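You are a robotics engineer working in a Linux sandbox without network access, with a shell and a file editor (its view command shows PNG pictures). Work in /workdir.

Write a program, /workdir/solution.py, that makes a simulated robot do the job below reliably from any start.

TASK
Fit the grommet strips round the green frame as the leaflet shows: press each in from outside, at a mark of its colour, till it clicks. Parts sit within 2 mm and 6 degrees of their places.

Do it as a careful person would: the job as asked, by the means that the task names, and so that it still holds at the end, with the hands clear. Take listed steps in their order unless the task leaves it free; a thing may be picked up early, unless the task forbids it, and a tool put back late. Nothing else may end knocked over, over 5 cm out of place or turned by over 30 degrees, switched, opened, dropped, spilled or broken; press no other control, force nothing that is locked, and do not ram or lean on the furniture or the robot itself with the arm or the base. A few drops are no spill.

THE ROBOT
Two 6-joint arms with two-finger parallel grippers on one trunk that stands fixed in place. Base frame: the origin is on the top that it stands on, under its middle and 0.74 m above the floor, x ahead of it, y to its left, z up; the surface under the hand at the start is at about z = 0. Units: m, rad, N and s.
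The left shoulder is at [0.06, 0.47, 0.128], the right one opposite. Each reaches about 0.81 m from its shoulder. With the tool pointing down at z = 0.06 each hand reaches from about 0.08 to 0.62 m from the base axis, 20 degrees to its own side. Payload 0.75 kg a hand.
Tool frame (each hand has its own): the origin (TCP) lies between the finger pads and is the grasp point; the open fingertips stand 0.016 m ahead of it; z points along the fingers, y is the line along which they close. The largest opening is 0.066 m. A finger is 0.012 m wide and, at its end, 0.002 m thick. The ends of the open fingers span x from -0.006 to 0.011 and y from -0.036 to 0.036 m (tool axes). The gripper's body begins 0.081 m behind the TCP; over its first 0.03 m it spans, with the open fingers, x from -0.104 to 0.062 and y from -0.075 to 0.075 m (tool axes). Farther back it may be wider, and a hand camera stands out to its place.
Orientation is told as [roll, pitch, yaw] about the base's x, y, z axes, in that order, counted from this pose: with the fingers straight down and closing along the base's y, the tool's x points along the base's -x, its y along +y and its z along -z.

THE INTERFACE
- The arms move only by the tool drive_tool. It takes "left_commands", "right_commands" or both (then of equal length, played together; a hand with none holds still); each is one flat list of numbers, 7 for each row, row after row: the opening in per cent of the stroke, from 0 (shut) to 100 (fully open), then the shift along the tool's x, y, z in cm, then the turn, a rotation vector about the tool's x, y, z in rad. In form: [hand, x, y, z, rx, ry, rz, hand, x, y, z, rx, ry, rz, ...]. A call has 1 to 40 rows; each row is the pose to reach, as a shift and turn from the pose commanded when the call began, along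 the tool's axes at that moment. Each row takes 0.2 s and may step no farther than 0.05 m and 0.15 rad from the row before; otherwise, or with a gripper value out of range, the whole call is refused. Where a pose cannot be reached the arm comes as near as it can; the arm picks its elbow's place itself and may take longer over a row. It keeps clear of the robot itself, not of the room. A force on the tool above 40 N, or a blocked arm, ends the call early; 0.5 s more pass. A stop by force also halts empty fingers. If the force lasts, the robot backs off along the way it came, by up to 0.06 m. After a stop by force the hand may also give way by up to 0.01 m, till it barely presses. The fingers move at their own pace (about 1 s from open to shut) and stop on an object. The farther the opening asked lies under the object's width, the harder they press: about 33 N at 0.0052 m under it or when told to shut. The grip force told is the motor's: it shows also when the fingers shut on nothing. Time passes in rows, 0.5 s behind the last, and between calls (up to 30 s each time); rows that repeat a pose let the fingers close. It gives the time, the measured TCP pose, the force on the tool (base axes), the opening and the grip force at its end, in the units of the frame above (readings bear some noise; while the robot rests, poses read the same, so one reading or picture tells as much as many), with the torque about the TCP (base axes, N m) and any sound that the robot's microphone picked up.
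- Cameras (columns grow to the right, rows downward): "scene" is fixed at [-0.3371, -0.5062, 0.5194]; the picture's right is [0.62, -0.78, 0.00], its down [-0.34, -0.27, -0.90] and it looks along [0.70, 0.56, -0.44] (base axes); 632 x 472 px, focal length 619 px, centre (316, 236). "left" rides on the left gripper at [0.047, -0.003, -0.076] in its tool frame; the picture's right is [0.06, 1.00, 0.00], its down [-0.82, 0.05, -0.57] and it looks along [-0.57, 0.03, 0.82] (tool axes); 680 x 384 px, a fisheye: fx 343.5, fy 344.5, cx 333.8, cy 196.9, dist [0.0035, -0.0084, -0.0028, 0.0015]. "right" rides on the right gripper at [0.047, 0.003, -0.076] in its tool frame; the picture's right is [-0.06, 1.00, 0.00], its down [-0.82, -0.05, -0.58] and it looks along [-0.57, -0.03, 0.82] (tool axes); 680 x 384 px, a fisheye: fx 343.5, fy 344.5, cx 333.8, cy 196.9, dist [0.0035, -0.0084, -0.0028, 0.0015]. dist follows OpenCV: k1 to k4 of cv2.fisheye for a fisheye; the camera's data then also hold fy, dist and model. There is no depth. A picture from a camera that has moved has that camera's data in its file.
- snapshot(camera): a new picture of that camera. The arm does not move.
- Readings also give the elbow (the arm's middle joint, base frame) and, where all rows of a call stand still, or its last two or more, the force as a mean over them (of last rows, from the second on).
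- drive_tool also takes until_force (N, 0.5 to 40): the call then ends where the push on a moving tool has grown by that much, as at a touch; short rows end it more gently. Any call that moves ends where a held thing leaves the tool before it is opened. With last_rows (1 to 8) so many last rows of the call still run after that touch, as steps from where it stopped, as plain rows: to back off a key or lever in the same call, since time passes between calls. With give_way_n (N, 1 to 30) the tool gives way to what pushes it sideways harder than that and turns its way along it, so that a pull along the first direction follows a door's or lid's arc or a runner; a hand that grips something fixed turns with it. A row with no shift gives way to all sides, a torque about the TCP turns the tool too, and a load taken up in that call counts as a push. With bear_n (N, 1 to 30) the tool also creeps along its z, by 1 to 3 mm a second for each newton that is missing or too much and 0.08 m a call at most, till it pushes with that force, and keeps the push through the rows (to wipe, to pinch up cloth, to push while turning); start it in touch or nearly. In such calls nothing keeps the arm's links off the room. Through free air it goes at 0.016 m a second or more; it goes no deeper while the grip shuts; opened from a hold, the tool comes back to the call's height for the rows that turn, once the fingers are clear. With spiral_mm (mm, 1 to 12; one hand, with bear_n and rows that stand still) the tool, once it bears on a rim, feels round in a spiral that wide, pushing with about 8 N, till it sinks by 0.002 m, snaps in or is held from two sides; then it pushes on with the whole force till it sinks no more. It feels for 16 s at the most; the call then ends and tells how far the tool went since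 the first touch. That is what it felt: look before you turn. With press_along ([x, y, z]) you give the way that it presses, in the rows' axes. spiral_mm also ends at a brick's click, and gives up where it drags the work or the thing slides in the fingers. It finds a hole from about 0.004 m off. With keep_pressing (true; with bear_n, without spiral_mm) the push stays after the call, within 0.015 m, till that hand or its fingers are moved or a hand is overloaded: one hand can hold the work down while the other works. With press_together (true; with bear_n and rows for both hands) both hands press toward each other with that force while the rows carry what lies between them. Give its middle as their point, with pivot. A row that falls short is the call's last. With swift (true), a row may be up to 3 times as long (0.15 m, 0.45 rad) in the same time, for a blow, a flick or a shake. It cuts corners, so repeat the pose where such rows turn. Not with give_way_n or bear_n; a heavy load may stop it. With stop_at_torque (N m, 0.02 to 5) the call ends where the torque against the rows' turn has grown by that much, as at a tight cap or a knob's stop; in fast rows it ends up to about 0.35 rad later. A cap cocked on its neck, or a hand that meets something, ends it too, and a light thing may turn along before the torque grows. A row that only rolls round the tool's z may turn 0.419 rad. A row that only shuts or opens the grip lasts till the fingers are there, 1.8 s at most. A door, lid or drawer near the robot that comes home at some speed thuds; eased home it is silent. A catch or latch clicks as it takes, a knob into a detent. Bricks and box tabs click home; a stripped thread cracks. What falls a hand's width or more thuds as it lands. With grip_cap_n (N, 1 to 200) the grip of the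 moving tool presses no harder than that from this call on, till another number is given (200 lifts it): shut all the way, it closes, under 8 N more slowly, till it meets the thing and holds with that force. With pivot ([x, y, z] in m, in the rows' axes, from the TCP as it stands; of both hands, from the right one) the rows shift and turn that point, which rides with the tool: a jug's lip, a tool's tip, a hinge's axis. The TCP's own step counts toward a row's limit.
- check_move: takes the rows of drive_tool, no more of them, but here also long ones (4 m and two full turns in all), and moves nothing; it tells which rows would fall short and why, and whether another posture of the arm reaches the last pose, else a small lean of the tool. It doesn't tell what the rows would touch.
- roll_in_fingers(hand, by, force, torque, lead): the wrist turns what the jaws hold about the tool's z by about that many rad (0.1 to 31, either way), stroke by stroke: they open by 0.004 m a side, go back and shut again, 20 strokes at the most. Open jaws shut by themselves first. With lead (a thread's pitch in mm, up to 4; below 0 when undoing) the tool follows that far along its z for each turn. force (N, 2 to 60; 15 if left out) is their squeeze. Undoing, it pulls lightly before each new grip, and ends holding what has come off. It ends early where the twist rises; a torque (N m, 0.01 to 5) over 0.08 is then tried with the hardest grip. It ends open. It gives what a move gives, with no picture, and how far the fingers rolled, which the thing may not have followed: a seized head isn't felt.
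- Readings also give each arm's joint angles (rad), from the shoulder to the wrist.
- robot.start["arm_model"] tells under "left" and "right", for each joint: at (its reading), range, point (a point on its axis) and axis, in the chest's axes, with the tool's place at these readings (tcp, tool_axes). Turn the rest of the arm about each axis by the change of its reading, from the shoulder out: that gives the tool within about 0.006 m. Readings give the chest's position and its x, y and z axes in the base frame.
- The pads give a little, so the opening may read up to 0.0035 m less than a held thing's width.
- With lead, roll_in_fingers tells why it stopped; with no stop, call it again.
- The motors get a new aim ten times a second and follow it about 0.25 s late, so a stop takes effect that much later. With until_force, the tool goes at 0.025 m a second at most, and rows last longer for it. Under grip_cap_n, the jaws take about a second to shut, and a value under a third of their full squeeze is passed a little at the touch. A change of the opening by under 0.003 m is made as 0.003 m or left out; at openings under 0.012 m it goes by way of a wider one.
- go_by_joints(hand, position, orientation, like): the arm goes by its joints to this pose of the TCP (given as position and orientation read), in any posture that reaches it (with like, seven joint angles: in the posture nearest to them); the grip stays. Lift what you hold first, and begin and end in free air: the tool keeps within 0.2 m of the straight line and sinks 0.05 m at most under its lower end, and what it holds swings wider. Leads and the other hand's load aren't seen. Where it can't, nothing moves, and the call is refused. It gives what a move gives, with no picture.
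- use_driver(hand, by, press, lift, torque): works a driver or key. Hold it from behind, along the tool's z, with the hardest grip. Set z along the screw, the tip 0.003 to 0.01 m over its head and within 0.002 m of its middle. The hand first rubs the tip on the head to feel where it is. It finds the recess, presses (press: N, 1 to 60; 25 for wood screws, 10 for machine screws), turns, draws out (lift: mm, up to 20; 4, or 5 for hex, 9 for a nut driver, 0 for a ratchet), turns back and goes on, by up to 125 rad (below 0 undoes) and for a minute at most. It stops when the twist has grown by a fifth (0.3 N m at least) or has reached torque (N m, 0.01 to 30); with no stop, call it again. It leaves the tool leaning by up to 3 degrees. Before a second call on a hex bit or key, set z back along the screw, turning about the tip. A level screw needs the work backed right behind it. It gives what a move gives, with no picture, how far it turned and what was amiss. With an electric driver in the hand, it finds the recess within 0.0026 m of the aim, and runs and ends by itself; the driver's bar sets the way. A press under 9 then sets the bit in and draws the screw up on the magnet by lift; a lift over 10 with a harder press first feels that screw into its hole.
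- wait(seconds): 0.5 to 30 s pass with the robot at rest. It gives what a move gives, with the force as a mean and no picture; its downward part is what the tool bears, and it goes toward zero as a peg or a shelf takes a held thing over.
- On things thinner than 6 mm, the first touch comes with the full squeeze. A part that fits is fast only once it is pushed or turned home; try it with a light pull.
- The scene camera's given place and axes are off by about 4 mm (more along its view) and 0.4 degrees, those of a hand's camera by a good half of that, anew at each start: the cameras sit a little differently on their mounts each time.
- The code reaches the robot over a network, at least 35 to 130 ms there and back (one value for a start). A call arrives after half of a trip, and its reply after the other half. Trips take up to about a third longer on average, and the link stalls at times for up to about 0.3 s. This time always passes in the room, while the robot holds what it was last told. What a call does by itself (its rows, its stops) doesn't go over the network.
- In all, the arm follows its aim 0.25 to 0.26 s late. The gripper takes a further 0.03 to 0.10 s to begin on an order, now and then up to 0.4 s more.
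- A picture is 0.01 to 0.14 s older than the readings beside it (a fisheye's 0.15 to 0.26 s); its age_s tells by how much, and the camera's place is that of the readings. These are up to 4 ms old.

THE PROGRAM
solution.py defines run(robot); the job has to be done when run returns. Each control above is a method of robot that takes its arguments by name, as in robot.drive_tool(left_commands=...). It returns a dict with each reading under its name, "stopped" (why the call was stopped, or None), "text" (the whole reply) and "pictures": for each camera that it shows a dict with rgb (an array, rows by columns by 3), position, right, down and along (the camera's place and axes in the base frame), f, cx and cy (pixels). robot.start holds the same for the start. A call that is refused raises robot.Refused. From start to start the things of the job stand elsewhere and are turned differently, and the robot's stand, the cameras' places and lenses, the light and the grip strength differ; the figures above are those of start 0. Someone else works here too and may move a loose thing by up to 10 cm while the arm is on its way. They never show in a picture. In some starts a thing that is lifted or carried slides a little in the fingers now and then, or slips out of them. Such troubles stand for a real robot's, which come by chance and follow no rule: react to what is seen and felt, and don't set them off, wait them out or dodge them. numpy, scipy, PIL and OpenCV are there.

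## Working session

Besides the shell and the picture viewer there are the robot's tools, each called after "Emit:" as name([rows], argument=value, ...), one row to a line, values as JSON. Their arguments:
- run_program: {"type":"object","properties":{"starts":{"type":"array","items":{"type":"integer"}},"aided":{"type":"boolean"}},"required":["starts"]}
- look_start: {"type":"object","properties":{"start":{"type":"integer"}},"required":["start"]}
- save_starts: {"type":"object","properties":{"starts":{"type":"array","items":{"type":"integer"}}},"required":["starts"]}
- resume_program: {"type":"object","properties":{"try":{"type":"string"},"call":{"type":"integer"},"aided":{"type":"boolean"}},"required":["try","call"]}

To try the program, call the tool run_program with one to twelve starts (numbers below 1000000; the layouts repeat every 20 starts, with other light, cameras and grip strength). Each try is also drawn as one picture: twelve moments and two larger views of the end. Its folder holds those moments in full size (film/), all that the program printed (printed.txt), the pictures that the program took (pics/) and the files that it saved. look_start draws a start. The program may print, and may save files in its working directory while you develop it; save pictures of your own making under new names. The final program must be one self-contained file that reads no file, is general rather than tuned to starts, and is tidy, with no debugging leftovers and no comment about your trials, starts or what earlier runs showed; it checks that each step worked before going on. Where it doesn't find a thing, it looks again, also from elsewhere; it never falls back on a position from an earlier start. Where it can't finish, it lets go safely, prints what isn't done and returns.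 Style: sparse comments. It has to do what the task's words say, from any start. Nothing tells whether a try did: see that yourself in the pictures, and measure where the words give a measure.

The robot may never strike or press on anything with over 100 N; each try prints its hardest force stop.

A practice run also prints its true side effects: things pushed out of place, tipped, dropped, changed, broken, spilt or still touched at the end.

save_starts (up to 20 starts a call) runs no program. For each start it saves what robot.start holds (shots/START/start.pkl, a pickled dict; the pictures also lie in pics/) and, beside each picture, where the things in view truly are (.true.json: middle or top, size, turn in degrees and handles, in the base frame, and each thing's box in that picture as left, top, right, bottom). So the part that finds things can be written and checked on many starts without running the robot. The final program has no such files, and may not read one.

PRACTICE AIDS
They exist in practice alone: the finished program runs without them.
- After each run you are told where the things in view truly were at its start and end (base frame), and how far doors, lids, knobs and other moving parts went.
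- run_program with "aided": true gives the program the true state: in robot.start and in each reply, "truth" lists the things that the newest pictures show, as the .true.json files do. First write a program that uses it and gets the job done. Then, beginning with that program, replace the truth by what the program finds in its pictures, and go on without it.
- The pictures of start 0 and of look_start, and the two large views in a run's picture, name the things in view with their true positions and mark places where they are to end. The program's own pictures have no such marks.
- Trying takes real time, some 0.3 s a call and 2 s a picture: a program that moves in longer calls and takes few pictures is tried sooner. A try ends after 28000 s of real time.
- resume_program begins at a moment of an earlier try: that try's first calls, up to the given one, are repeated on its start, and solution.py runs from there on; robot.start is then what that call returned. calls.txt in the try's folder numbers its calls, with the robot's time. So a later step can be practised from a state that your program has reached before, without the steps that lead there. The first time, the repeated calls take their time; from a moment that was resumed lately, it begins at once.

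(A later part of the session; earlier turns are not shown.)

```bash
cd /workdir && awk '$1>=73 && $1<=150' runs/043_start77/trace.txt | cut -c1-260 | head -170
```

```text
  73  178.8 DONE 23
  73  178.8 ===== black 29 frame [340.78  95.59  -0.4 ]
  73  178.8   ways [('l', 0.29), ('l', 0.36), ('l', 0.43), ('l', 0.5)]
  73  178.8   PICK
  73  178.8    plan_grip b[ 366 -304   11] -1/-0:0.80 ('right', -0.15)
  74  183.5    travel l [-0.48  1.63 -0.59] droop [ 0.42 -0.62]
  75  187.3    travel r [-0.39  0.74  1.27] droop [-0.41  0.01]
  76  189.1    come [ 0.36  0.95 -0.04] trim [ 0 -2  2 -5  1  3]
  77  189.1    spot [ 0.53  0.12  3.5   0.38  0.31 -0.08] 0.42
  78  191.0      advance [-0.79  1.56  0.57] F [ 0.4 -0.1  3.5]
  78  191.0    landed [ 0.73  1.55 -0.68]
  79  192.9    grip r 0.00 -> 34.70
  81  194.3     held [-7.2   0.07 -1.35] lean -0.13 lead -1.53 d [ 0.24 -0.09 -0.23  0.04 -0.9  -0.09] 216.00 0.87
  81  194.3   PUT_DOWN
  81  194.3    relay [182. -52.] 120.00
  82  201.4    travel r [ 2.02 -0.81 -0.83] droop [-0.5   0.07]
  83  201.4     held [-7.24  0.03 -1.32] lean -0.13 lead -1.56 d [ 0.03  0.02  0.   -0.1  -0.27 -0.15] 234.00 0.93
  84  203.7    come [ 0.71  0.44 -0.38] trim [-1 -5  7  5 -6  0]
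  85  205.5     advance [ 1.08 -0.11  1.37] F [0.1 1.5 9.3]
  86  207.3    grip r 49.84 -> 49.80
  87  208.7   PICK
  87  208.7    plan_grip b[182 -52   5] 120/-0:2.00 ('left', 0.29)
  88  213.3    travel r [-0.58  0.52 -0.18] droop [-0.12 -0.29]
  90  222.7    travel l [ 0.49  0.84 -4.13] droop [ 0.2 -0.8]
  91  225.3    come [ 2.65  1.14 -3.24] trim [ 2 -7  1 10 -1 -6]
  92  225.3    spot [ 0.33  0.86  0.24  0.01 -0.17  0.5 ] 0.77
  93  228.7    come [0.4  0.1  0.53] trim [ 1 -5 -1 15  1 -7]
  94  230.3      advance [-0.26  0.21 -0.9 ] F [0.  0.8 2. ]
  94  230.3    landed [-0.55  0.12  0.77]
  95  232.1    grip l 0.00 -> 34.70
  97  233.6     held [-7.37 -0.04 -2.48] lean 0.30 lead 1.35 d [ 0.1   0.05  0.16  0.07 -0.72  0.11] 204.00 0.89
  97  233.6  INSERT left 29
  98  238.7   travel l [ 2.02  0.52 -2.22] droop [-0.08 -0.29]
  99  238.7    held [-7.35 -0.05 -2.33] lean 0.31 lead 1.29 d [-0.03  0.01 -0.13 -0.08 -0.2  -0.08] 225.00 1.00
  99  238.7    frame l True [-0.39  0.12 -0.04  0.01  0.02 -0.08] 29.00 1.00 m2 0
 101  243.2   come [-0.21 -1.26 -1.92] trim [ 3 -6  5 -2 -5  4]
 102  245.8   come [-0.17  1.2   0.34] trim [ 0 -6  6  1 -4  0]
 103  245.8    held [-7.35 -0.05 -2.33] lean 0.31 lead 1.29 d [0. 0. 0. 0. 0. 0.] 225.00 1.00
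 103  245.8    frame l True [-0.14  0.27  0.67 -0.03 -0.03 -0.01] 52.00 0.98 m2 1
 103  245.8   REL tips [-13.22   1.02   0.25] [-0.19  0.06  0.13] 
 104  248.8   come [ 0.38 -0.43 -0.63] trim [ 1 -8  9  0 -8  1]
 105  248.8    held [-7.35 -0.05 -2.33] lean 0.31 lead 1.29 d [0. 0. 0. 0. 0. 0.] 228.00 1.00
 105  248.8    frame l True [ 0.09  0.07  0.14 -0.   -0.03 -0.04] 55.00 0.95 m2 0
 105  248.8   REL tips [-12.63  -0.68  -0.03] [-0.16 -0.47  0.14] 
 106  250.2     advance [ 0.51 -0.12 -0.25] F [ 10.5 -12.4   0.3]
 107  251.5     press 2 0 x -4.09 [-0.13 -0.08] F [ 13.1 -16.5  -2.2]
 108  252.7     press 5 0 x -3.32 [0.64 0.06] F [ 7.6 -8.3 -6.4]
 109  254.1    press 0 0 x -3.62 [1.05 0.6 ] F [ 5.6 -7.9  1.3]
 109  254.1   PUSH gap 3.35 lead 1.29 lean 0.31
 110  254.1   KEPT True 1.00 
 111  256.4   grip l 53.84 -> 53.80
 112  258.8   PRESS_HOME
 112  258.8    pinch right [ 0.   -0.39 -0.92] 1.60
 114  266.9    travel l [-0.95  0.09  0.2 ] droop [ 0.5  -0.73]
 115  271.5    travel r [ 0.46 -0.28 -4.65] droop [-0.57  0.49]
 116  274.9    come [ 0.42 -0.41 -2.94] trim [ 0 -7  5  2 -6 -3]
 117  274.9     frame r True [ 0.32  0.29  0.63  0.1  -0.03 -0.11] 17.00 0.77 m2 0
 118  276.8      advance [ 0.02 -0.62 -0.53] F [1.3 0.3 4.5]
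 118  276.8    landed [ 0.62 -0.43  0.31]
 119  278.7    grip r 0.00 -> 8.60
 120  280.7    grip r 32.00 -> 31.70
 122  285.0    come [ 1.21 -1.17 -4.22] trim [ 3 -8  3 -1 -4 -1]
 123  285.0     frame r True [ 0.36  0.11  0.12  0.02  0.   -0.07] 20.00 0.95 m2 0
 124  288.9    come [-0.7   0.37  1.08] trim [ 2 -9  7  1 -9 -1]
 125  290.5      advance [-0.54  0.34 -0.18] F [ 1.2 -0.6  4.4]
 125  290.5    landed [0.17 0.63 0.13]
 126  292.5    grip r 0.00 -> 8.60
 127  294.4    grip r 32.00 -> 31.70
 128  295.6    SEARCH_ROUND
 129  298.7     travel r [-14.15 -18.37  -4.  ] droop [-1.35  2.34]
 130  298.7      frame r True [-0.43 -0.07  1.76  0.12 -0.03 -0.12] 150.00 0.80 m2 2
 130  298.7     strips 1 b[432  -4   5] -71/0:0.76
 130  298.7    TROUBLE press_home the strip has fallen out of its holes
 130  298.7  ways [('l', 0.29), ('l', 0.36), ('l', 0.43), ('l', 0.5)]
 130  298.7  CLEAR_HANDS
 130  298.7   ways [('l', 0.29), ('l', 0.36), ('l', 0.43), ('l', 0.5)]
 130  298.7   PICK
 130  298.7    plan_grip b[432  -4   5] -71/0:1.26 None
 130  298.7    RESCUE
 130  298.7     plan_rescue b[432  -4   5] -71/0:1.26 right [ 0.    0.68 -0.73] 49.30
 131  304.4     travel r [-1.24 -1.09 -0.63] droop [-1.22  1.93]
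 133  307.6     come [-1.6  -2.26 -1.4 ] trim [ 2  1 -3  6 -9 -3]
 134  310.4     come [-0.87  0.17 -0.67] trim [ 1  2 -7  2 -5 -4]
 135  310.4       frame r True [ 4.23 -1.54  1.09  0.08 -0.7  -0.71] 174.00 0.79 m2 12
 135  310.4     spot [-2.66 -0.59 -0.42  0.48 -0.37 -1.23] 0.52
 136  313.7     come [ 0.41  0.73 -0.51] trim [ 1  1 -7  2 -4 -6]
 137  315.5      advance [ 0.52 -0.66  0.03] F [-7.  -7.3  4.5]
 138  317.4     grip r 0.00 -> 34.00
 139  320.2     plan_grip b[182 -34   5] -53/-0:1.00 ('right', -0.15)
 139  320.2     plan_grip b[182 -34   5] -7/-0:1.00 ('right', -0.15)
 140  325.9     travel r [ 0.38 -2.29 -1.38] droop [-1.11  1.44]
 141  328.1     come [-0.72 -0.55  0.8 ] trim [-2  3  1  8 -2  2]
 142  329.9      advance [ 0.15  0.42 -0.21] F [-0.8  2.2  3.3]
 143  331.6     grip r 49.30 -> 49.20
 143  331.6     SEARCH_ROUND
 144  337.3      travel r [ 0.38 -2.06 -2.34] droop [-1.22  1.21]
 145  337.3       frame r True [ 0.67 -2.17 -1.51 -0.24 -0.03 -0.07] 66.00 0.84 m2 2
 145  337.3      strips 3 b[ 372 -141   10] -1/-0:0.80 b[185 -35   4] -30/0:0.89 b[ 418 -142   10] -1/0:0.77
 145  337.3   PICK
 145  337.3    plan_grip b[185 -35   4] -30/0:1.39 ('right', -0.16)
 146  344.6    travel r [1.13 0.11 0.93] droop [-1.3   1.65]
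 147  347.0    come [ 1.57 -1.69 -0.28] trim [ 0 -1 -1  8 -5 -5]
 148  347.0    spot [-0.4  -0.54 -0.17  0.09 -0.56 -0.41] 0.41
 149  350.1    come [0.71 0.18 0.14] trim [ 2 -1  0  7 -5 -4]
 150  351.6      advance [0.98 0.29 0.26] F [1.6 0.3 2.8]
 150  351.6    landed [-0.73  0.74 -0.15]
```

```bash
cd /workdir && cat dev/t60.py && ls runs/043_start77/pics | sed -n 14,30p && cat src/d_arm.py
```

```text
import sys; sys.path.insert(0,'/workdir/dev')
from load import *
from PIL import Image
r=Run(sys.argv[1])
ims=[r.rgb(int(n)) for n in sys.argv[2:]]
Image.fromarray(np.vstack(ims).astype(np.uint8)).save('/workdir/tmp/m.png')
012_left.png
014_left.json
014_left.png
018_right.json
018_right.png
021_right.json
021_right.png
024_right.json
024_right.png
026_right.json
026_right.png
029_right.json
029_right.png
032_right.json
032_right.png
036_right.json
036_right.png
# ---------------------------------------------------------------- the arms

class Belief:
    """Kalman filter on where the frame is and on how each arm differs from its readings."""

    OFFSET, LOCAL, SAG, MOUNT = slice(0, 6), slice(6, 12), slice(12, 14), slice(14, 17)
    LOCAL_SIGMA = np.array([1.2, 1.5, 2.0, 4.0, 4.0, 4.0]) * 1e-3
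    FRAME = slice(34, 37)

    def __init__(self):
        arm = np.r_[0.015, 0.02, 0.025, 0.045, 0.045, 0.045, self.LOCAL_SIGMA, 0.002, 0.002, 1.5, 1.5, 2.5]
        self.state = np.zeros(37)
        self.covariance = spread(*arm, *arm, 0, 0, 0)

    def frame(self, state=None):
        x, y, yaw = (self.state if state is None else state)[self.FRAME]
        return pose([x, y, FRAME_HEIGHT], turned(yaw))

    def place_frame(self, T):
        self.state[self.FRAME] = T[0, 3], T[1, 3], angle_about(Z, X, T[:3, 0])
        self.covariance[self.FRAME] = self.covariance[:, self.FRAME] = 0
        self.loosen_frame(30)

    def loosened(self, mm):
        return self.covariance + linalg.block_diag(np.zeros((34, 34)), spread(mm, mm, mm / 250))

    def loosen_frame(self, mm):
        self.covariance = self.loosened(mm)

    def forget_local(self, first, moved):
        """The part of an arm's error that the model leaves out fades as the arm moves on."""
        keep = 0.97 * np.exp(-np.linalg.norm(moved * [4, 4, 3, 1, 1, 0.7]))
        rows = np.arange(first + self.LOCAL.start, first + self.LOCAL.stop)
        self.state[rows] *= keep
        self.covariance[rows] *= keep
        self.covariance[:, rows] *= keep
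        self.covariance[rows, rows] += (1 - keep ** 2) * self.LOCAL_SIGMA ** 2

    def slope(self, view):
        back = inverse(view(self.state))
        return np.array([to_vector(back @ view(self.state + d)) / 1e-4 for d in np.eye(37) * 1e-4]).T

    def absorb(self, view, slope, fit):
        cross = self.covariance @ slope.T
        prior = slope @ cross
        for _ in range(3):
            self.state = self.state + cross @ np.linalg.solve(prior, to_vector(inverse(view(self.state)) @ fit.pose))
        self.covariance -= cross @ np.linalg.solve(np.eye(6) + fit.information @ prior, fit.information) @ cross.T
        self.covariance = (self.covariance + self.covariance.T) / 2


class Arm:
    """One arm. Goals are true poses of the point midway between the fingertips, in tool axes."""

    TRAVEL_HEIGHT = FRAME_HEIGHT + 45
    TIP = pose([3, 0, 16])
    STIFFNESS = np.array([75, 280, 220, 75, 100, 20]) * 1e3  # of the joints, in N mm for each rad

    def __init__(self, robot, side, belief):
        self.robot, self.side, self.belief = robot, side, belief
        self.first = 0 if side == "left" else 17
        self.chain = Chain(robot.start, side)
        self.reply = robot.start
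        self.aim = self.read_tool()
        self.opening = STROKE
        picture = Picture(robot.start["pictures"][side])
        self.read_mount = inverse(self.aim) @ picture.read_pose
        self.tip_in_camera = inverse(self.read_mount) @ self.TIP
        self.knows_fingertips = False
        self.find_fingertips(picture)
        self.last_looked = self.joints()
        self.droop = np.zeros(2)  # of shoulder and elbow, for each N m
        self.load, self.gripped, self.held = None, None, None
        self.parked = False
        self.clicked = False

    def read_tool(self):
        roll, pitch, yaw = self.reply[self.side + "_orientation"]
        return pose(np.array(self.reply[self.side + "_position"]) * 1000, downward(yaw, pitch, roll))

    def joints(self):
        return self.chain.inverse(self.read_tool())

    def width(self):
        return self.reply[self.side + "_gripper_width"] * 1000

    def errors(self, moments, state=None):
        """What has to be added to the joints' readings, and the fingertips' pose on the tool."""
        own = (self.belief.state if state is None else state)[self.first:self.first + 17]
        change = own[Belief.OFFSET] + own[Belief.LOCAL]
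        change[1:3] += own[Belief.SAG] * (moments - [7.0, 3.8])
        return change, shifted(self.TIP, own[Belief.MOUNT])

    def tip(self, q=None, moments=None, state=None):
        q = self.joints() if q is None else q
        change, tip = self.errors(self.chain.moments(q) if moments is None else moments, state)
        return self.chain.forward(q + change) @ tip

    def readings_for(self, goal):
        true = self.chain.inverse(goal @ inverse(self.errors(np.zeros(2))[1]))
        q = true - self.errors(self.chain.moments(true))[0]
        return wrap(true - self.errors(self.chain.moments(q))[0]), true[2]

    def solve(self, goal, spare=0.0):
        """Joint readings that put the fingertips at the goal, or None if no angle is left to spare."""
        q, elbow = self.readings_for(goal)
        to_stops = min((q - self.chain.limits[:, 0]).min(), (self.chain.limits[:, 1] - q).min()) - 0.03
        to_straight = min(q[2], elbow + 0.08) - self.chain.straight - 0.26
        return q if min(2 * to_stops, to_straight, 1.57 - abs(q[3]), q[4] - 0.18) > spare else None

    def reach(self, goal):
        q = self.solve(goal)
        if q is None:
            raise Trouble(f"the {self.side} arm cannot reach its goal")
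        return q

    def near(self, goal, leeway=8):
        """For a point on the way, which may move toward the shoulder."""
        inward = unit((self.chain.shoulder - goal[:3, 3]) * [1, 1, 0])
        for distance in np.arange(0, leeway + 1, 4):
            q = self.solve(shifted(goal, inward * distance))
            if q is not None:
                return q
        q = np.clip(self.readings_for(goal)[0], *(self.chain.limits + [0.03, -0.03]).T)
        q[2] = max(q[2], self.chain.straight + 0.2)
        return q

    def play(self, q):
        """How far each joint trails its command for friction."""
        return np.array([4.0, 1.7 * self.chain.moments(q)[0], 5.0, 2.0, 1.2, 4.0]) * 1e-3

    def drive(self, aims, step=30.0, hold=1):
        """Commands the joints through these aims, with at most `step` to a row."""
        q, poses = self.chain.inverse(self.aim), []
        for aim in aims:
            aim = aim + np.r_[0, self.droop * self.chain.moments(aim), 0, 0, 0]
            move = to_vector(inverse(self.chain.forward(q)) @ self.chain.forward(aim))
            rows = int(max(np.linalg.norm(move[:3]) / step, np.linalg.norm(move[3:]) / 0.125,
                           np.abs(aim - q).max() / 0.125)) + 1
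            poses += [self.chain.forward(q + (aim - q) * (i + 1) / rows) for i in range(rows)]
            q = aim
        self.parked = False
        self.send(poses + poses[-1:] * hold)

    def send(self, poses):
        while poses:
            rows = []
            while poses and len(rows) < 7 * 40:
                move = to_vector(inverse(self.aim) @ poses[0])
                if np.linalg.norm(move[3:]) > 2.6:
                    break
                rows += [self.opening / STROKE * 100, *move[:3] / 10, *move[3:]]
                last = poses.pop(0)
            try:
                self.reply = self.robot.drive_tool(**{self.side + "_commands": [float(v) for v in rows]})
            except self.robot.Refused as refusal:
                raise Trouble(f"a move was refused ({refusal})") from refusal
            self.aim = self.read_tool() if "out of reach" in self.reply["text"] else last
            self.clicked |= any(word in str(self.reply.get("heard")) for word in ("snap", "click"))
            if self.reply["stopped"]:
                self.aim = self.read_tool()
                raise Trouble(self.reply["stopped"])

    def grip(self, opening):
        self.opening = opening
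        self.send([self.aim] * 5)

    def grips(self, strip):
        """Whether the opening fits the strip's length; the pads give a little."""
        return abs(self.width() + 1 - strip.span) < 2.5

    def follow(self, path, trim=0.0, step=30.0):
        """Moves the joints through the path, taking up their play at every turn."""
        q, sides, aims = self.joints(), np.zeros(6), []
        for goal in path:
            ahead = np.where(np.abs(goal - q) > 1e-3, np.sign(goal - q), sides)
            if (ahead != sides).any():
                aims.append(q + ahead * self.play(q) + trim)
            aims.append(goal + ahead * self.play(goal) + trim)
            q, sides = goal, ahead
        self.drive(aims, step)

    def vertical(self, T, heights):
        """Joint path over the pose; above the frame it may give way toward the shoulder."""
        return [self.near(shifted(T, Z * (z - T[2, 3])), 200 if z > FRAME_HEIGHT + 30 else 8) for z in heights]

    def lift(self, height):
        here = self.tip()
        if here[2, 3] < height - 3:
            self.follow(self.vertical(here, steps(here[2, 3], height)))

    def travel(self, goal, height=TRAVEL_HEIGHT):
        """Up, across and down."""
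        here = self.tip()
        start, end = max(height, here[2, 3]), max(height, goal[2, 3])
        up = self.vertical(here, steps(here[2, 3], start))
        down = self.vertical(goal, np.r_[end, steps(end, goal[2, 3])])
        a, b = self.tip(up[-1])[:3, 3], self.tip(down[0])[:3, 3]
        across = []
        for part in steps(0, 1, 1 / (1 + max(np.linalg.norm(b - a) / 60, np.abs(down[0] - up[-1]).max() / 0.5)))[:-1]:
            q = up[-1] + (down[0] - up[-1]) * part
            straight = self.solve(pose(a + (b - a) * part, self.tip(q)[:3, :3]))
            across.append(straight if straight is not None and np.abs(straight - q).max() < 0.8 else q)
        self.follow(up + across + down)
        short = np.clip((down[-1] - self.joints())[1:3], -0.03, 0.03)
        self.droop = np.clip(self.droop + 0.3 * short / (self.chain.moments(down[-1]) + 1), -0.004, 0.004)

    def park(self):
        if not self.parked:
            inward = -np.sign(self.chain.shoulder[1])
            self.travel(pose(self.chain.shoulder * [1, 1, 0] + [230, 150 * inward, 190], downward(0.9 * inward)))
            self.parked = True

    def picture(self):
        """A new picture, and the camera's true pose as a function of the belief's state."""
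        picture = Picture(self.robot.snapshot(camera=self.side)["pictures"][self.side])
        if not self.knows_fingertips and self.opening == STROKE:
            self.find_fingertips(picture)
        picture.mask_fingers(self.tip_in_camera, self.width())
        q = self.chain.inverse(picture.read_pose @ inverse(self.read_mount))
        self.belief.forget_local(self.first, q - self.last_looked)
        self.last_looked, moments = q, self.chain.moments(q)
        return picture, lambda state=None: self.tip(q, moments, state) @ inverse(self.tip_in_camera)

    def find_fingertips(self, picture):
        fit = Fit(picture, self.tip_in_camera, spread(3, 3, 3, 0.005, 0.005, 0.005),
                  lambda T, reach: finger_edges(picture, T, reach), (22, 12, 6, 3, 2))
        if fit.share > 0.8:
            self.tip_in_camera, self.knows_fingertips = fit.pose, True


def steps(start, end, size=25.0):
    return np.linspace(start, end, int(abs(end - start) / size) + 2)[1:]


class Approach:
    """Keeps the joints on one side of their play along a short way, and learns how far they fall short."""

    def __init__(self, arm, start, end):
        self.arm, self.way = arm, unit((end - start)[:3, 3])
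        q = arm.reach(end)
        run = (q - arm.near(start)) * 10 / np.linalg.norm((end - start)[:3, 3])
        self.sides = np.where(run < 0, -1.0, 1.0)
        self.run = self.sides * np.maximum(np.abs(run), arm.play(q) + 0.003)
        self.trim, self.passes = np.zeros(6), 0

    def learn(self, q, gain):
        self.trim = self.trim + gain * np.clip(q - self.arm.joints(), -0.03, 0.03)

    def come(self, goal):
        """Backs off and comes to the goal again."""
        q = self.arm.reach(goal)
        self.arm.follow([q - self.run, q], self.trim, step=6.0)
        self.learn(q, (1.0, 0.7, 0.45, 0.35)[min(self.passes, 3)])
        self.passes += 1

    def miss(self, goal, points=np.zeros((1, 3))):
        """How far these points of the hand are off the line of approach; along it counts a quarter."""
        off = apply(self.arm.tip(), points) - apply(goal, points)
        return np.linalg.norm(off - 0.75 * np.outer(off @ self.way, self.way), axis=1).max()

    def settle(self, goal, tolerance):
        for _ in range(4):
            if self.passes and self.miss(goal) < tolerance:
                break
            self.come(goal)

    def advance(self, goal):
        """Goes on to the goal; gives the distance that is left."""
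        q = self.arm.reach(goal)
        self.arm.drive([q + self.sides * self.arm.play(q) + self.trim], step=4.0)
        return (goal - self.arm.tip())[:3, 3] @ self.way

    def press(self, goal, force, rise=0.0):
        """Leans on toward the goal with this force along the way, and works up or down by `rise`."""
        arm, raised = self.arm, shifted(goal, Z * rise)
        q = arm.reach(raised)
        sides = np.sign(q - arm.reach(shifted(goal, -self.way * 0.7))) if rise else self.sides
        bent = arm.chain.levers(q, goal[:3, 3]) @ self.way * force / arm.STIFFNESS
        arm.drive([q + sides * arm.play(q) + self.trim + bent], step=4.0, hold=2)
        return (goal - arm.tip())[:3, 3] @ self.way

    def relax(self):
        """Takes the load off every joint where it stands."""
        self.arm.drive([self.arm.joints() + self.trim], step=4.0)

    def land(self, goal):
        """Goes on to the goal, and comes again while the fingertips are off it."""
        self.advance(goal)
        self.learn(self.arm.reach(goal), 0.5)
        for _ in range(4):
            if (np.abs(apply(inverse(goal), self.arm.tip()[:3, 3])) < [0.9, 2.0, 1.1]).all():
                return
            self.come(goal)
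```

```bash
cd /workdir && cat src/a_geometry.py && sed -n 305,352p src/e_job.py
```

```text
"""Fits the grommet strips round the racket frame. Lengths are in mm, angles in rad."""

import contextlib
import itertools

import cv2
import numpy as np
from scipy import linalg, ndimage

RED, YELLOW, BLACK = 2, 3, 4  # a kind of strip goes by its number of pegs
COLOUR = {RED: "red", YELLOW: "yellow", BLACK: "black"}
# The leaflet's order. A place is counted in holes from the throat, plus on the far side.
PLACES = ([(BLACK, k) for k in (23, 29, 35, -35, -29, -23)]
          + [(YELLOW, k) for k in (17.5, 12.5, -17.5, -12.5)]
          + [(RED, k) for k in (8, 4, -8, -4)])

PITCH = 9.416
FRAME_HEIGHT = 85.0
HALF_LENGTH = {RED: 8.51, YELLOW: 13.33, BLACK: 17.92}
HALF_HEIGHT, THICKNESS, BEND = 5.0, 4.0, 0.0087
PEG_LENGTH, PEG_RADIUS = 9.6, 1.58
UPRIGHT, ON_PEGS, ON_BACK = 0.0, 0.405, -np.pi / 2

STROKE = 66.0
TIP_HALF_WIDTH, FRONT_SLOPE = 4.9, 0.349
X, Y, Z = np.eye(3)


class Trouble(Exception):
    """A step did not work."""


class Missing(Trouble):
    """A strip is nowhere to be seen."""


# ---------------------------------------------------------------- geometry

def rotation(vector):
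    return cv2.Rodrigues(np.asarray(vector, float))[0]


def rotation_vector(R):
    w = np.array([R[2, 1] - R[1, 2], R[0, 2] - R[2, 0], R[1, 0] - R[0, 1]]) / 2
    size = np.linalg.norm(w) + 1e-15
    return w / size * np.arctan2(size, (np.trace(R) - 1) / 2)


def pose(position=(0, 0, 0), R=np.eye(3)):
    T = np.eye(4)
    T[:3, :3], T[:3, 3] = R, position
    return T


def from_vector(v):
    return pose(v[:3], rotation(v[3:]))


def to_vector(T):
    return np.r_[T[:3, 3], rotation_vector(T[:3, :3])]


def inverse(T):
    return pose(-T[:3, :3].T @ T[:3, 3], T[:3, :3].T)


def apply(T, points):
    return points @ T[:3, :3].T + T[:3, 3]


def shifted(T, by):
    return pose(T[:3, 3] + by, T[:3, :3])


def unit(v):
    return v / (np.linalg.norm(v, axis=-1, keepdims=True) + 1e-12)


def orthonormal(columns):
    u, _, v = np.linalg.svd(np.array(columns, float).T)
    return u @ v


def turned(yaw, pitch=0.0, roll=0.0):
    return rotation(Z * yaw) @ rotation(Y * pitch) @ rotation(X * roll)


def downward(yaw, lean=0.0, roll=0.0):
    """Axes of a hand that points down; a lean below zero tips it to its camera's side."""
    return turned(yaw, lean, roll) @ np.diag([-1.0, 1.0, -1.0])


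def angle_about(axis, a, b):
    a, b = a - axis * (a @ axis), b - axis * (b @ axis)
    return np.arctan2(axis @ np.cross(a, b), a @ b)


def wrap(angle):
    return (angle + np.pi) % (2 * np.pi) - np.pi


# ---------------------------------------------------------------- the parts

class Ring:
    """The frame's head, about its middle, y toward the throat; `arc` runs from the throat."""

    half_width, half_height, roundness = 3.295, 4.818, 2.72
    mark_height = 5.53
    mark_arcs = np.array([k * PITCH for _, k in PLACES])
    mark_halves = np.array([{RED: 6.43, YELLOW: 11.22, BLACK: 15.93}[n] for n, _ in PLACES])
    eyelet_arcs = np.array([(k + i - (n - 1) / 2) * PITCH for n, k in PLACES for i in range(n)])
    eyelet_depth = 3.15

    def __init__(self):
        bearing = np.linspace(-np.pi, np.pi, 2001)
        r = self.radius(bearing)
        self.line = np.c_[r * np.sin(bearing), r * np.cos(bearing), 0 * r]
        length = np.r_[0, np.cumsum(np.linalg.norm(np.diff(self.line, axis=0), axis=1))]
        self.arcs = length - length[1000]
        self.tangents = unit(np.gradient(self.line, axis=0))
        self.half_round = self.arcs[-1]

    @staticmethod
    def radius(bearing):
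        terms = (113.351, 7.462, -0.719, -0.127, -0.093)
        return sum(c * np.cos(2 * i * bearing) for i, c in enumerate(terms))

    def at(self, arc):
        """Centre line, tangent and outward normal."""
        centre, tangent = (np.stack([np.interp(arc, self.arcs, c) for c in table.T], -1)
                           for table in (self.line, self.tangents))
        return centre, tangent, np.cross(Z, tangent)

    def outline(self, arc, side, eye):
        centre, _, out = self.at(arc)
        view = centre - eye
        a = -view[:, 2] * side * self.half_width
        b = (view * out).sum(1) * side * self.half_height
        power = self.roundness / (self.roundness - 1)
        norm = (np.abs(a) ** power + np.abs(b) ** power) ** (1 / power)
        a, b = (np.sign(v) * np.abs(v / norm) ** (power - 1) for v in (a, b))
        return centre + a[:, None] * out * self.half_width + np.outer(b, Z) * self.half_height

    def seat(self, k):
        """Pose of a strip that is home at place k."""
        centre, _, out = self.at(k * PITCH)
        out = unit(out)
        return pose(centre + 3.5 * out, np.c_[-out, np.cross(Z, -out), Z])

    def distance(self, points):
        """From the centre line."""
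        x, y, z = points.T
        return np.hypot(np.hypot(x, y) - self.radius(np.arctan2(x, y)), z)


class StripShape:
    """A strip about the middle of its inner face, x along the pegs and y along its length."""

    def __init__(self, kind):
        self.half = HALF_LENGTH[kind]
        self.sag = BEND * self.half ** 2 / 2
        y = (np.arange(kind) - (kind - 1) / 2) * PITCH
        self.roots = np.c_[BEND * y * y / 2, y, 0 * y]
        self.tips = self.roots + X * PEG_LENGTH
        self.sections = np.array([[self.plate(u, v, w) for v in (0, 1) for w in (-1, 1)]
                                  for u in np.linspace(-1, 1, 5)])
        self.corners = np.vstack([self.sections.reshape(-1, 3), self.tips - Z * PEG_RADIUS])
        self.sides = np.array([(self.plate(u, v, w), unit(Y + X * BEND * u * self.half), X * (1 - 2 * v), Z * w)
                               for u in np.linspace(-0.86, 0.86, 5 * kind)
                               for v in (0, 1) for w in (-1, 1)])
        self.ends = np.array([(self.plate(u, v, w), X) for u in (-1, 1)
                              for v in (0.35, 0.65) for w in (-1, 1)]
                             + [(self.plate(u, v, w), Z) for u in (-1, 1)
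                                for v in (0, 1) for w in (-0.6, -0.2, 0.2, 0.6)])

    def plate(self, along, back, up):
        y = along * self.half
        return np.array([BEND * y * y / 2 - back * THICKNESS, y, up * HALF_HEIGHT])

    def on_peg(self, points):
        return points[:, 0] > self.sag + 0.2

    def peg_rims(self, eye, angles):
        """Points and tangents on the outline of the pegs' round ends."""
        centre = self.tips - X * PEG_RADIUS
        view = unit(centre - eye)
        across = unit(np.cross(view, X))[:, None]
        ahead = np.cross(across, view[:, None])
        sin, cos = np.sin(angles)[None, :, None], np.cos(angles)[None, :, None]
        return centre[:, None] + PEG_RADIUS * (across * sin + ahead * cos), across * cos - ahead * sin

    def pieces(self, eye):
        """Point sets whose convex hulls make up the strip as seen from the eye."""
        rims = self.peg_rims(eye, np.linspace(-np.pi, np.pi, 12, endpoint=False))[0]
        shanks = rims[:, [3, 9]] - X * (PEG_LENGTH - PEG_RADIUS)
        return (np.concatenate([self.sections[:-1], self.sections[1:]], 1),
                np.concatenate([rims, shanks], 1))

    def edges(self, eye, with_ends):
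        """Points and tangents of all edges that may lie on the outline."""
        rims, tangents = self.peg_rims(eye, np.array([-np.pi / 2, np.pi / 2, -0.8, -0.3, 0.3, 0.8]))
        shanks = (rims[:, :2, None] - np.outer(np.linspace(0.4, 7.2, 7), X)).reshape(-1, 3)
        # A face that is seen at a grazing angle mirrors the table, so its edges mislead.
        facing = np.einsum("ij,ikj->ik", unit(eye - self.sides[:, 0]), self.sides[:, 2:])
        plate = self.sides[(np.abs(facing - 0.13) > 0.13).all(1), :2]
        plate = np.vstack([plate, self.ends]) if with_ends else plate
        return (np.vstack([plate[:, 0], rims[:, 2:].reshape(-1, 3), shanks]),
                np.vstack([plate[:, 1], tangents[:, 2:].reshape(-1, 3), np.tile(X, (len(shanks), 1))]))


RING = Ring()
SHAPE = {kind: StripShape(kind) for kind in COLOUR}


        turns = [T for T in both_ways_up(strip.pose) if abs(attitude(T)[1]) < 2.1]
        direct = [(arm, turns[0], lean) for arm, lean in ways if abs(lean + attitude(turns[0])[1]) < 0.7]
        others = [(arm, T, lean - attitude(T)[1]) for arm in self.arms[::-1] for T in turns
                  for lean in np.arange(-0.75, 0.56, 0.1)]
        for arm, T, lean in direct + sorted(others, key=lambda other: abs(other[2] + 0.15)):
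            tip = grip_on(T, strip.kind, lean)
            if self.can_descend(arm, tip, strip.span + 14) and not self.crowded(strip, tip, strip.span + 14):
                return arm, T, lean
        return None

    def plan_rescue(self, strip):
        """The arm, pose and opening with the most room to take the strip anyhow, along the fingers."""
        points = strip.points()
        middle = np.r_[(points.max(0) + points.min(0))[:2] / 2, points[:, 2].min() + 1.5]
        options = []
        for yaw, lean in itertools.product(np.arange(16) * np.pi / 8, (0, -0.3, 0.3, -0.55, 0.55, -0.75, 0.7)):
            R = downward(yaw, lean)
            tip = shifted(low_corner_at(middle, R), -R[:, 0] * [1, 1, 0] * 2.5 * np.sign(R[2, 0] - 1e-9))
            opening = np.ptp(points @ R[:, 1]) + 14
            room = min(self.room(tip @ pose(-Z * back), opening) for back in range(0, 71, 14))
            merit = min(room, 10) - 3 * abs(lean) - 6 * self.crowded(strip, tip, opening) - opening / 20
            options += [(merit, arm, tip, opening) for arm in self.arms if room > 0]
        for _, arm, tip, opening in sorted(options, key=lambda option: -option[0]):
            if arm.solve(tip, 0.08) is not None and self.can_descend(arm, tip @ pose(-Z * 70), opening, 3):
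                return arm, tip, opening
        raise Trouble("the strip lies where no hand can take it")

    def free_spots(self):
        """Places on the bare table that both arms reach, the roomiest first."""
        spots = np.array([(x, y, 0.0) for x in range(110, 470, 18) for y in range(-160, 160, 18)])
        local = apply(inverse(self.belief.frame()), spots)
        taken = np.array(self.board + [strip.pose[:3, 3] for strip in self.loose] + [np.zeros(3)])
        free = np.min([np.hypot(*local.T[:2]) - 120, np.hypot(*spots.T[:2]) - 110, 100 - local[:, 0],
                       np.linalg.norm(spots[:, None] - taken, axis=2).min(1) - 35]
                      + [2 * (600 - np.hypot(*(spots - arm.chain.shoulder).T[:2])) for arm in self.arms], 0)
        return [spots[i] for i in np.argsort(-free) if free[i] > 12]

    def plan_relay(self, arm, ways):
        """A pose on the bare table where this arm can leave its strip and the inserting arm take it."""
        kind, opening = arm.load.kind, arm.load.span + 14
        pitch = np.clip(lean_of(arm.held), -0.62, 0.5) - lean_of(arm.held)
        choices = []
        for spot, yaw in itertools.product(self.free_spots(), HEADINGS):
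            down = pose(spot, turned(yaw, pitch))
            choices.append((shifted(down, -Z * underside(down, kind)), pose(spot + Z * HALF_HEIGHT, turned(yaw))))
        demands = [*itertools.product((14, 9), ways[:3]), *itertools.product((7,), ways + [(arm, -0.15)])]
        for margin, (taker, lean) in demands:
            for down, upright in choices:
```

```bash
cd /workdir && python3 dev/t60.py 043_start77 105 110 117 2>&1 | tail -3
```

```text
(no output)
```

View /workdir/tmp/m.png

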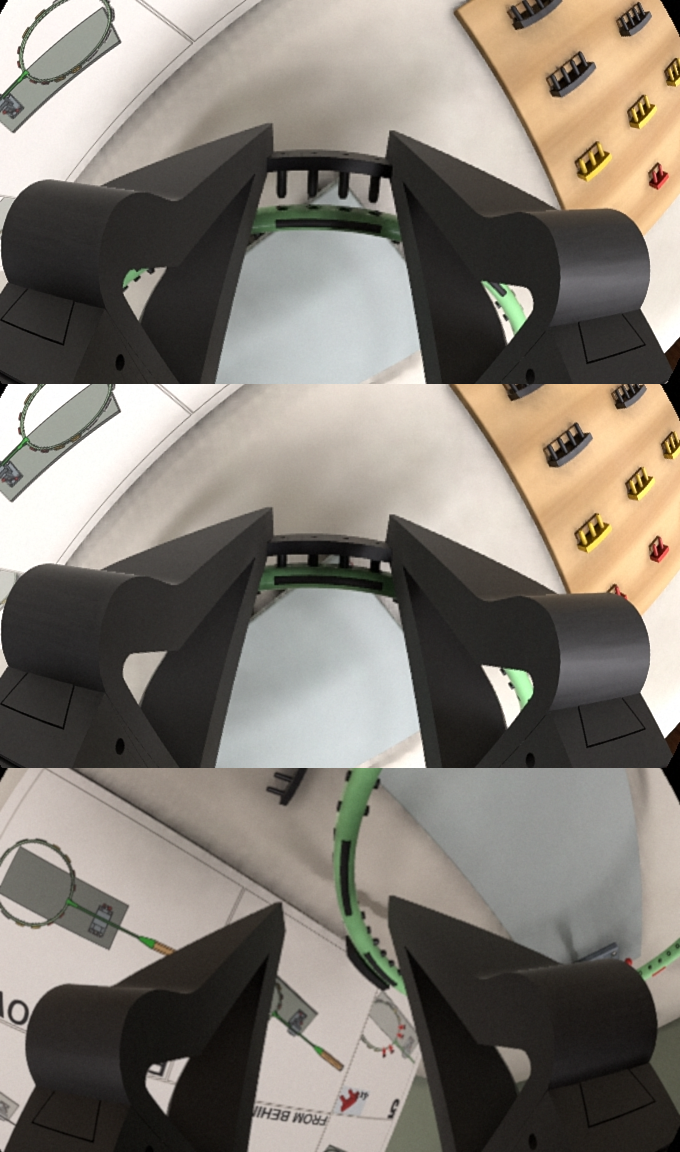

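```bash
cd /workdir && grep -h "PUSH gap" runs/03[89]_*/trace.txt runs/04*_*/trace.txt | awk '$5<4.5 && $5!="inf"{print $5,$7,$9}' | sort -n | awk '{a[NR]=$0} END{print NR; for(i=NR;i>NR-40;i--) printf "%s | ", a[i]; print ""}'; echo; grep -h "PUSH gap" runs/03[89]_*/trace.txt runs/04*_*/trace.txt | awk '$5<4.5 && $5!="inf" && $9>0.15{print $7,$5,$9}' | sort -n | tr '\n' '|'; echo; grep -l "fallen out" runs/03[0-9]_*/trace.txt runs/04*/trace.txt
```

```text
294
4.19 1.67 0.11 | 3.95 0.41 0.45 | 3.93 1.40 0.11 | 3.83 0.39 0.26 | 3.59 1.57 -0.09 | 3.59 1.14 -0.13 | 3.49 0.80 0.24 | 3.48 0.97 -0.12 | 3.39 0.87 -0.10 | 3.38 1.17 -0.15 | 3.35 1.29 0.31 | 3.34 0.91 -0.15 | 3.32 0.65 -0.12 | 3.32 0.51 -0.12 | 3.32 0.20 -0.14 | 3.30 0.52 0.06 | 3.29 0.33 -0.16 | 3.29 -0.11 -0.16 | 3.24 0.16 -0.12 | 3.21 0.12 0.24 | 3.18 0.05 -0.12 | 3.15 0.16 0.31 | 3.13 1.36 -0.10 | 3.12 -0.16 -0.12 | 3.06 -0.74 -0.14 | 3.05 0.54 -0.12 | 3.05 0.30 -0.13 | 3.03 1.33 -0.13 | 3.03 0.48 0.22 | 3.01 0.46 -0.12 | 3.01 0.08 -0.12 | 3.01 -1.58 -0.12 | 3.00 0.40 0.06 | 3.00 0.37 -0.15 | 3.00 -1.63 -0.14 | 3.00 -0.62 -0.13 | 3.00 -0.29 -0.12 | 2.99 0.15 0.24 | 2.99 -0.10 -0.14 | 2.98 -0.19 -0.12 | 

-1.05 0.13 0.32|-0.86 2.32 0.30|-0.73 1.82 0.30|-0.63 1.28 0.38|-0.57 1.92 0.24|-0.54 1.00 0.45|-0.54 1.03 0.38|-0.52 2.23 0.58|-0.38 1.31 0.28|-0.37 1.08 0.31|-0.27 2.94 0.44|-0.22 1.84 0.30|-0.17 1.26 0.31|-0.05 2.46 0.16|0.01 2.80 0.32|0.02 2.50 0.38|0.12 3.21 0.24|0.15 2.99 0.24|0.16 3.15 0.31|0.35 2.46 0.32|0.39 3.83 0.26|0.41 3.95 0.45|0.47 2.07 0.23|0.48 3.03 0.22|0.50 1.68 0.22|0.51 1.76 0.24|0.52 2.02 0.30|0.52 2.85 0.23|0.80 3.49 0.24|1.00 2.54 0.28|1.29 3.35 0.31|
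runs/035_start6/trace.txt
runs/036_start6/trace.txt
runs/037_start11/trace.txt
runs/043_start77/trace.txt
```

```bash
cd /workdir && cat src/z_debug.py && cat dev/mk.sh && sed -n 60,72p runs/043_start77/calls.txt | cut -c1-200; sed -n 104,116p runs/043_start77/calls.txt | cut -c1-300
```

```text
# ======== debug hooks (not part of the final file)
import pickle, time, traceback, functools, copy
np.set_printoptions(precision=2, suppress=True, linewidth=200)
LOG = []; TRACE = []; NCALL = [0]; CLOCK = [0.0]; DEPTH = [0]; STATES = {}
def deg(v): return np.r_[v[:3], np.degrees(v[3:])]
def T_(*a): TRACE.append('%4d %6.1f %s' % (NCALL[0], CLOCK[0], ' ' * DEPTH[0] + ' '.join(('%.2f' % x if isinstance(x, float) else str(x)) for x in a)))
class Proxy:
    def __init__(s, r): s.r = r; s.start = r.start; s.Refused = r.Refused
    def __getattr__(s, name):
        def call(**kw):
            o = getattr(s.r, name)(**kw); NCALL[0] += 1; CLOCK[0] = o.get('t', CLOCK[0])
            e = {k: v for k, v in o.items() if k != 'pictures'}
            e['pictures'] = {c: {k: v for k, v in p.items() if k != 'rgb'} for c, p in (o.get('pictures') or {}).items()}
            LOG.append(('call', NCALL[0], name, kw, e))
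            if o.get('truth'):
                tr = o['truth']; TRUE['last'] = tr['things'] if isinstance(tr, dict) and 'things' in tr else tr if isinstance(tr, list) else [t for v in tr.values() for t in (v['things'] if isinstance(v, dict) else v)]
                for t in TRUE['last']:
                    if t['name'] == 'frame jig': TRUE['jig'] = t
            for l in o['text'].split('\n'):
                if 'out of reach' in l or l.startswith(('heard', 'stopped')) or 'short' in l: T_('!!', l[:230])
            return o
        return call
def hook(cls, name, before=None, after=None):
    f = getattr(cls, name)
    @functools.wraps(f)
    def g(*a, **k):
        if before: before(*a, **k)
        DEPTH[0] += 1
        try: r = f(*a, **k)
        except Trouble as t:
            if not hasattr(t, 'told'): t.told = 1; T_('TROUBLE', name, str(t)[:150])
            raise
        finally: DEPTH[0] -= 1
        if after: after(r, *a, **k)
        return r
    setattr(cls, name, g)
FITS = []
hook(Fit, '__init__', after=lambda r, s, p, g, prior, *a: (setattr(s, 'm2', s.change @ np.linalg.solve(prior, s.change)), FITS.append(s), FITS.__delitem__(slice(0, -9))))
def after_frame(r, s, arm, pic, camera, insist):
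    f = FITS[-1] if FITS and FITS[-1] is not getattr(s, '_f', None) else None
    if f is None: return
    if r or insist: T_('frame', arm.side[0], r, deg(f.change), f.support, f.share, 'm2 %.0f' % f.m2)
    LOG.append(('frame', NCALL[0], arm.side, r, f.pose, f.information, arm.last_looked, arm.tip_in_camera, s.belief.state.copy(), f.support, f.share, s._pre))
def before_frame(s, arm, pic, camera, insist):
    s._f = FITS[-1] if FITS else None
    view = lambda st: inverse(camera(st)) @ s.belief.frame(st); sl = s.belief.slope(view) if insist else None
    s._pre = (view(s.belief.state), sl if sl is None else sl @ s.belief.covariance @ sl.T, list(s.entered), arm.load and (arm.load.kind, arm.held), arm.width())
hook(Job, 'see_frame', before=before_frame, after=after_frame)
hook(Job, 'spot_again', after=lambda r, s, arm, st: (T_('spot', r is not None and deg(to_vector(inverse(st.pose) @ r)), FITS[-1].share), LOG.append(('spot', NCALL[0], arm.side, st.kind, st.pose, r, arm.tip() @ inverse(arm.tip_in_camera), arm.tip_in_camera))))
def after_held(r, s, arm, pic, lw):
    G = inverse(arm.held); T_('held', G[:3, 3], 'lean', float(lean_of(arm.held)), 'lead', float(finger_lead(arm.held, arm.load.kind)), 'd', deg(to_vector(inverse(s._h) @ arm.held)), FITS[-1].support, FITS[-1].share)
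    LOG.append(('held', NCALL[0], arm.side, arm.load.kind, arm.tip_in_camera @ s._h, arm.tip_in_camera @ arm.held, arm.tip_in_camera))
hook(Job, 'see_held', before=lambda s, arm, pic, lw: setattr(s, '_h', arm.held), after=after_held)
AVG = [0]; _avg = np.average
def average(*a, **k): AVG[0] = _avg(*a, **k); return AVG[0]
np.average = average
hook(Job, 'looks_entered', before=lambda *a: AVG.__setitem__(0, -1), after=lambda r, s, arm, k: (T_('KEPT', r, float(AVG[0]), true_rel(arm, K_[0])), LOG.append(('kept', NCALL[0], arm.side, arm.load.kind, arm.tip_in_camera @ arm.held, None, arm.tip_in_camera))))
hook(Arm, 'travel', after=lambda r, s, g, *a: T_('travel', s.side[0], (s.tip() - g)[:3, 3], 'droop', s.droop * 1e3))
def desc(st): a = attitude(both_ways_up(st.pose)[0]); return '%s%s %.0f/%.0f:%.2f' % (COLOUR[st.kind][0], np.round(st.pose[:3, 3]).astype(int), *np.degrees(a), st.rank)
def after_strips(r, s, pic, cam, kinds, near=None):
    T_('strips', len(r), *[desc(x) for x in r]); LOG.append(('strips', NCALL[0], cam, kinds, near, [(x.kind, x.pose) for x in r]))
hook(Job, 'see_strips', after=after_strips)
hook(Approach, 'come', after=lambda r, s, g: (T_('come', (s.arm.tip() - g)[:3, 3] @ np.c_[s.way, np.cross(Z, s.way), Z] if abs(s.way[2]) < .5 else (s.arm.tip() - g)[:3, 3], 'trim', np.round(s.trim * 1000).astype(int)),
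     LOG.append(('come', NCALL[0], s.arm.side, s.arm.chain.inverse(s.arm.aim), s.arm.joints(), s.sides, s.run, s.arm.chain.moments(s.arm.joints()), s.passes))))
hook(Approach, 'advance', after=lambda r, s, g: T_('advance', (s.arm.tip() - g)[:3, 3] @ np.c_[s.way, np.cross(Z, s.way), Z] if abs(s.way[2]) < .5 else (s.arm.tip() - g)[:3, 3], 'F', np.array(s.arm.reply[s.arm.side + '_force'])))
hook(Arm, 'grip', after=lambda r, s, o: T_('grip', s.side[0], float(o), '->', float(s.width())))
hook(Approach, 'land', after=lambda r, s, g: T_('landed', apply(inverse(g), s.arm.tip()[:3, 3])))
hook(Job, 'plan_grip', after=lambda r, s, st, w: T_('plan_grip', desc(st), r and (r[0].side, round(float(r[2]), 2))))
hook(Job, 'ways_to_insert', after=lambda r, s, kind, k: T_('ways', [(a.side[0], l) for a, l in r[:4]]))
hook(Job, 'plan_relay', after=lambda r, s, a, w: T_('relay', r[1][:2, 3], float(np.degrees(attitude(r[1])[0]))))
hook(Job, 'plan_pinch', after=lambda r, s, kind, k: T_('pinch', r[0].side, r[1][:, 2], float(r[2])))
for n in ('pick', 'put_down', 'press_home', 'clear_hands', 'rescue', 'search_round', 'survey', 'learn_arm', 'find_frame'):
    hook(Job, n, before=functools.partial(lambda n, *a: T_(n.upper()), n))
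K_ = [None]; TRUE = {}
def true_rel(arm, k):
    if 'jig' not in TRUE: return ''
    j = TRUE['jig']; F = pose([*(np.array(j['centre'][:2]) * 1000), 85], turned(np.radians(j['yaw'] + 90))) @ pose([0, -210.5, 0]); S = F @ RING.seat(k)
    c = [(apply(inverse(S), np.array(t['centre']) * 1000), t) for t in TRUE['last'] if 'grommet' in t['name']]
    if not c: return ''
    p, t = min(c, key=lambda c: np.linalg.norm(c[0]))
    return 'TRUE %s yaw %.0f tilt %s' % (np.round(p - [3.0, 0, 0], 1), (t['yaw'] + 90 - np.degrees(angle_about(Z, X, S[:3, 0])) + 90) % 180 - 90, t['tilt'])
def rel(s, arm, cam):
    if not arm.load and K_[0] is not None and 'jig' in TRUE: T_('STRIP', true_rel(arm, K_[0]))
    if arm.load and K_[0] is not None:
        E = inverse(s.seat(K_[0])) @ cam @ arm.tip_in_camera @ arm.held
        if abs(E[2, 3]) < 8 and abs(E[0, 3]) < 30:
            tips = apply(E, SHAPE[arm.load.kind].tips).mean(0) - SHAPE[arm.load.kind].tips.mean(0)
            T_('REL tips', tips, deg(to_vector(E))[3:], true_rel(arm, K_[0])); LOG.append(('rel', NCALL[0], arm.side, arm.load.kind, K_[0], tips, E))
hook(Job, 'look', after=lambda r, s, arm, *a, **k: rel(s, arm, r[1]))
hook(Job, 'insert', before=lambda s, arm, k: (T_('INSERT', arm.side, k), K_.__setitem__(0, k)), after=lambda *a: K_.__setitem__(0, None))
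JOB = [None]
hook(Job, 'press_home', before=lambda s, kind, k: K_.__setitem__(0, k))
hook(Job, 'fetch', before=lambda s, kind, k: K_.__setitem__(0, None))
hook(Job, 'push_in', after=lambda r, s, a, h: T_('PUSH gap', float(r), 'lead', float(finger_lead(a.arm.held, a.arm.load.kind)), 'lean', float(lean_of(a.arm.held))))
hook(Job, 'plan_rescue', after=lambda r, s, st: T_('plan_rescue', desc(st), r[0].side, r[1][:3, 2], float(r[2])))
def look_after_push(r, s, g):
    if abs(s.way[2]) < .5 and s.arm.load and CHECK_PUSH:
        job = JOB[0]; keep = job.belief.state.copy(), job.belief.covariance.copy(), s.arm.held, s.arm.last_looked
        job.belief.loosen_frame(.4); see = job.see_held; job.see_held = lambda *a: None
        try: job.look(s.arm)
        except Trouble: pass
        del job.see_held; job.belief.state, job.belief.covariance, s.arm.held, s.arm.last_looked = keep
hook(Approach, 'press', after=lambda r, s, g, f, rise=0: T_('press', f, rise, 'x', float((inverse(JOB[0].seat(K_[0])) @ s.arm.tip() @ s.arm.held)[0, 3]), (s.arm.tip() - g)[:3, 3] @ np.c_[np.cross(Z, s.way), Z], 'F', np.array(s.arm.reply[s.arm.side + '_force'])))
hook(Approach, 'relax', after=lambda r, s: T_('press 0 0 x', float((inverse(JOB[0].seat(K_[0])) @ s.arm.tip() @ s.arm.held)[0, 3]), apply(inverse(JOB[0].seat(K_[0])) @ s.arm.tip() @ s.arm.held, SHAPE[s.arm.load.kind].tips.mean(0))[1:], 'F', np.array(s.arm.reply[s.arm.side + '_force'])))
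hook(Approach, 'advance', after=look_after_push)
hook(Approach, 'press', after=lambda r, s, g, *a: look_after_push(r, s, g))
def save_state(s, kind, k):
    T_('=====', COLOUR[kind], k, 'frame', s.belief.state[34:] * [1, 1, 57.3]); DEPTH[0] = 0
hook(Job, 'fit_strip', before=save_state, after=lambda r, s, kind, k: T_('DONE' if r else 'FAILED', k))
hook(Job, '__init__', after=lambda r, s, robot: JOB.__setitem__(0, s))
_run = run
def run(robot):
    t0 = time.time(); c0 = time.process_time()
    try: _run(Proxy(robot))
    except BaseException: print(traceback.format_exc()[-900:])
    finally:
        st = dict(robot.start); st['pictures'] = {c: {k: v for k, v in p.items() if k != 'rgb'} for c, p in st['pictures'].items()}
        pickle.dump((st, LOG), open('log.pkl', 'wb')); open('trace.txt', 'w').write('\n'.join(TRACE) + '\n')
        print('calls', NCALL[0], 'sim', CLOCK[0], 'real %.0f cpu %.0f' % (time.time() - t0, time.process_time() - c0), 'done', sum(' DONE' in l for l in TRACE), 'troubles', sum('TROUBLE' in l for l in TRACE))
CHECK_PUSH = False
#!/bin/bash
# mk.sh [extra python]  -> dev build;  mk.sh final -> clean build
cd /workdir/src
if [ "$1" = final ]; then cat [a-y]_*.py > ../solution.py; else ( cat [a-z]_*.py; echo "$1" ) > ../solution.py; fi
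python3 -m py_compile ../solution.py; rm -rf ../__pycache__
60 136.6 s drive_tool
61 141.8 s drive_tool
62 144.4 s drive_tool
63 144.5 s snapshot
64 148.8 s drive_tool
65 152.4 s drive_tool
66 154.0 s drive_tool
67 157.8 s drive_tool
68 161.4 s drive_tool
69 165.0 s drive_tool
70 168.6 s drive_tool
71 175.0 s drive_tool
72 177.6 s drive_tool
104 248.8 s drive_tool
105 248.9 s snapshot
106 250.2 s drive_tool
107 251.5 s drive_tool
108 252.7 s drive_tool
109 254.1 s drive_tool
110 254.2 s snapshot
111 256.4 s drive_tool
112 258.8 s drive_tool
113 265.1 s drive_tool
114 266.9 s drive_tool
115 271.5 s drive_tool
116 274.9 s drive_tool
```

```bash
cd /workdir && ls start0/pics tmp | head -80 && ls runs/043_start77/film
```

```text
start0/pics:
000_left.json
000_left.png
000_right.json
000_right.png
000_scene.json
000_scene.png

tmp:
D.pkl
D2.pkl
SP.pkl
a.txt
b.txt
b_vision_before_hp.py
m.png
m2.png
o.pkl
push.pkl
sol028.py
widths.npy
x1.py
00_0s.png
01_57s.png
02_98s.png
03_161s.png
04_265s.png
05_410s.png
06_563s.png
07_773s.png
08_959s.png
09_1181s.png
10_1390s.png
11_1664s.png
```

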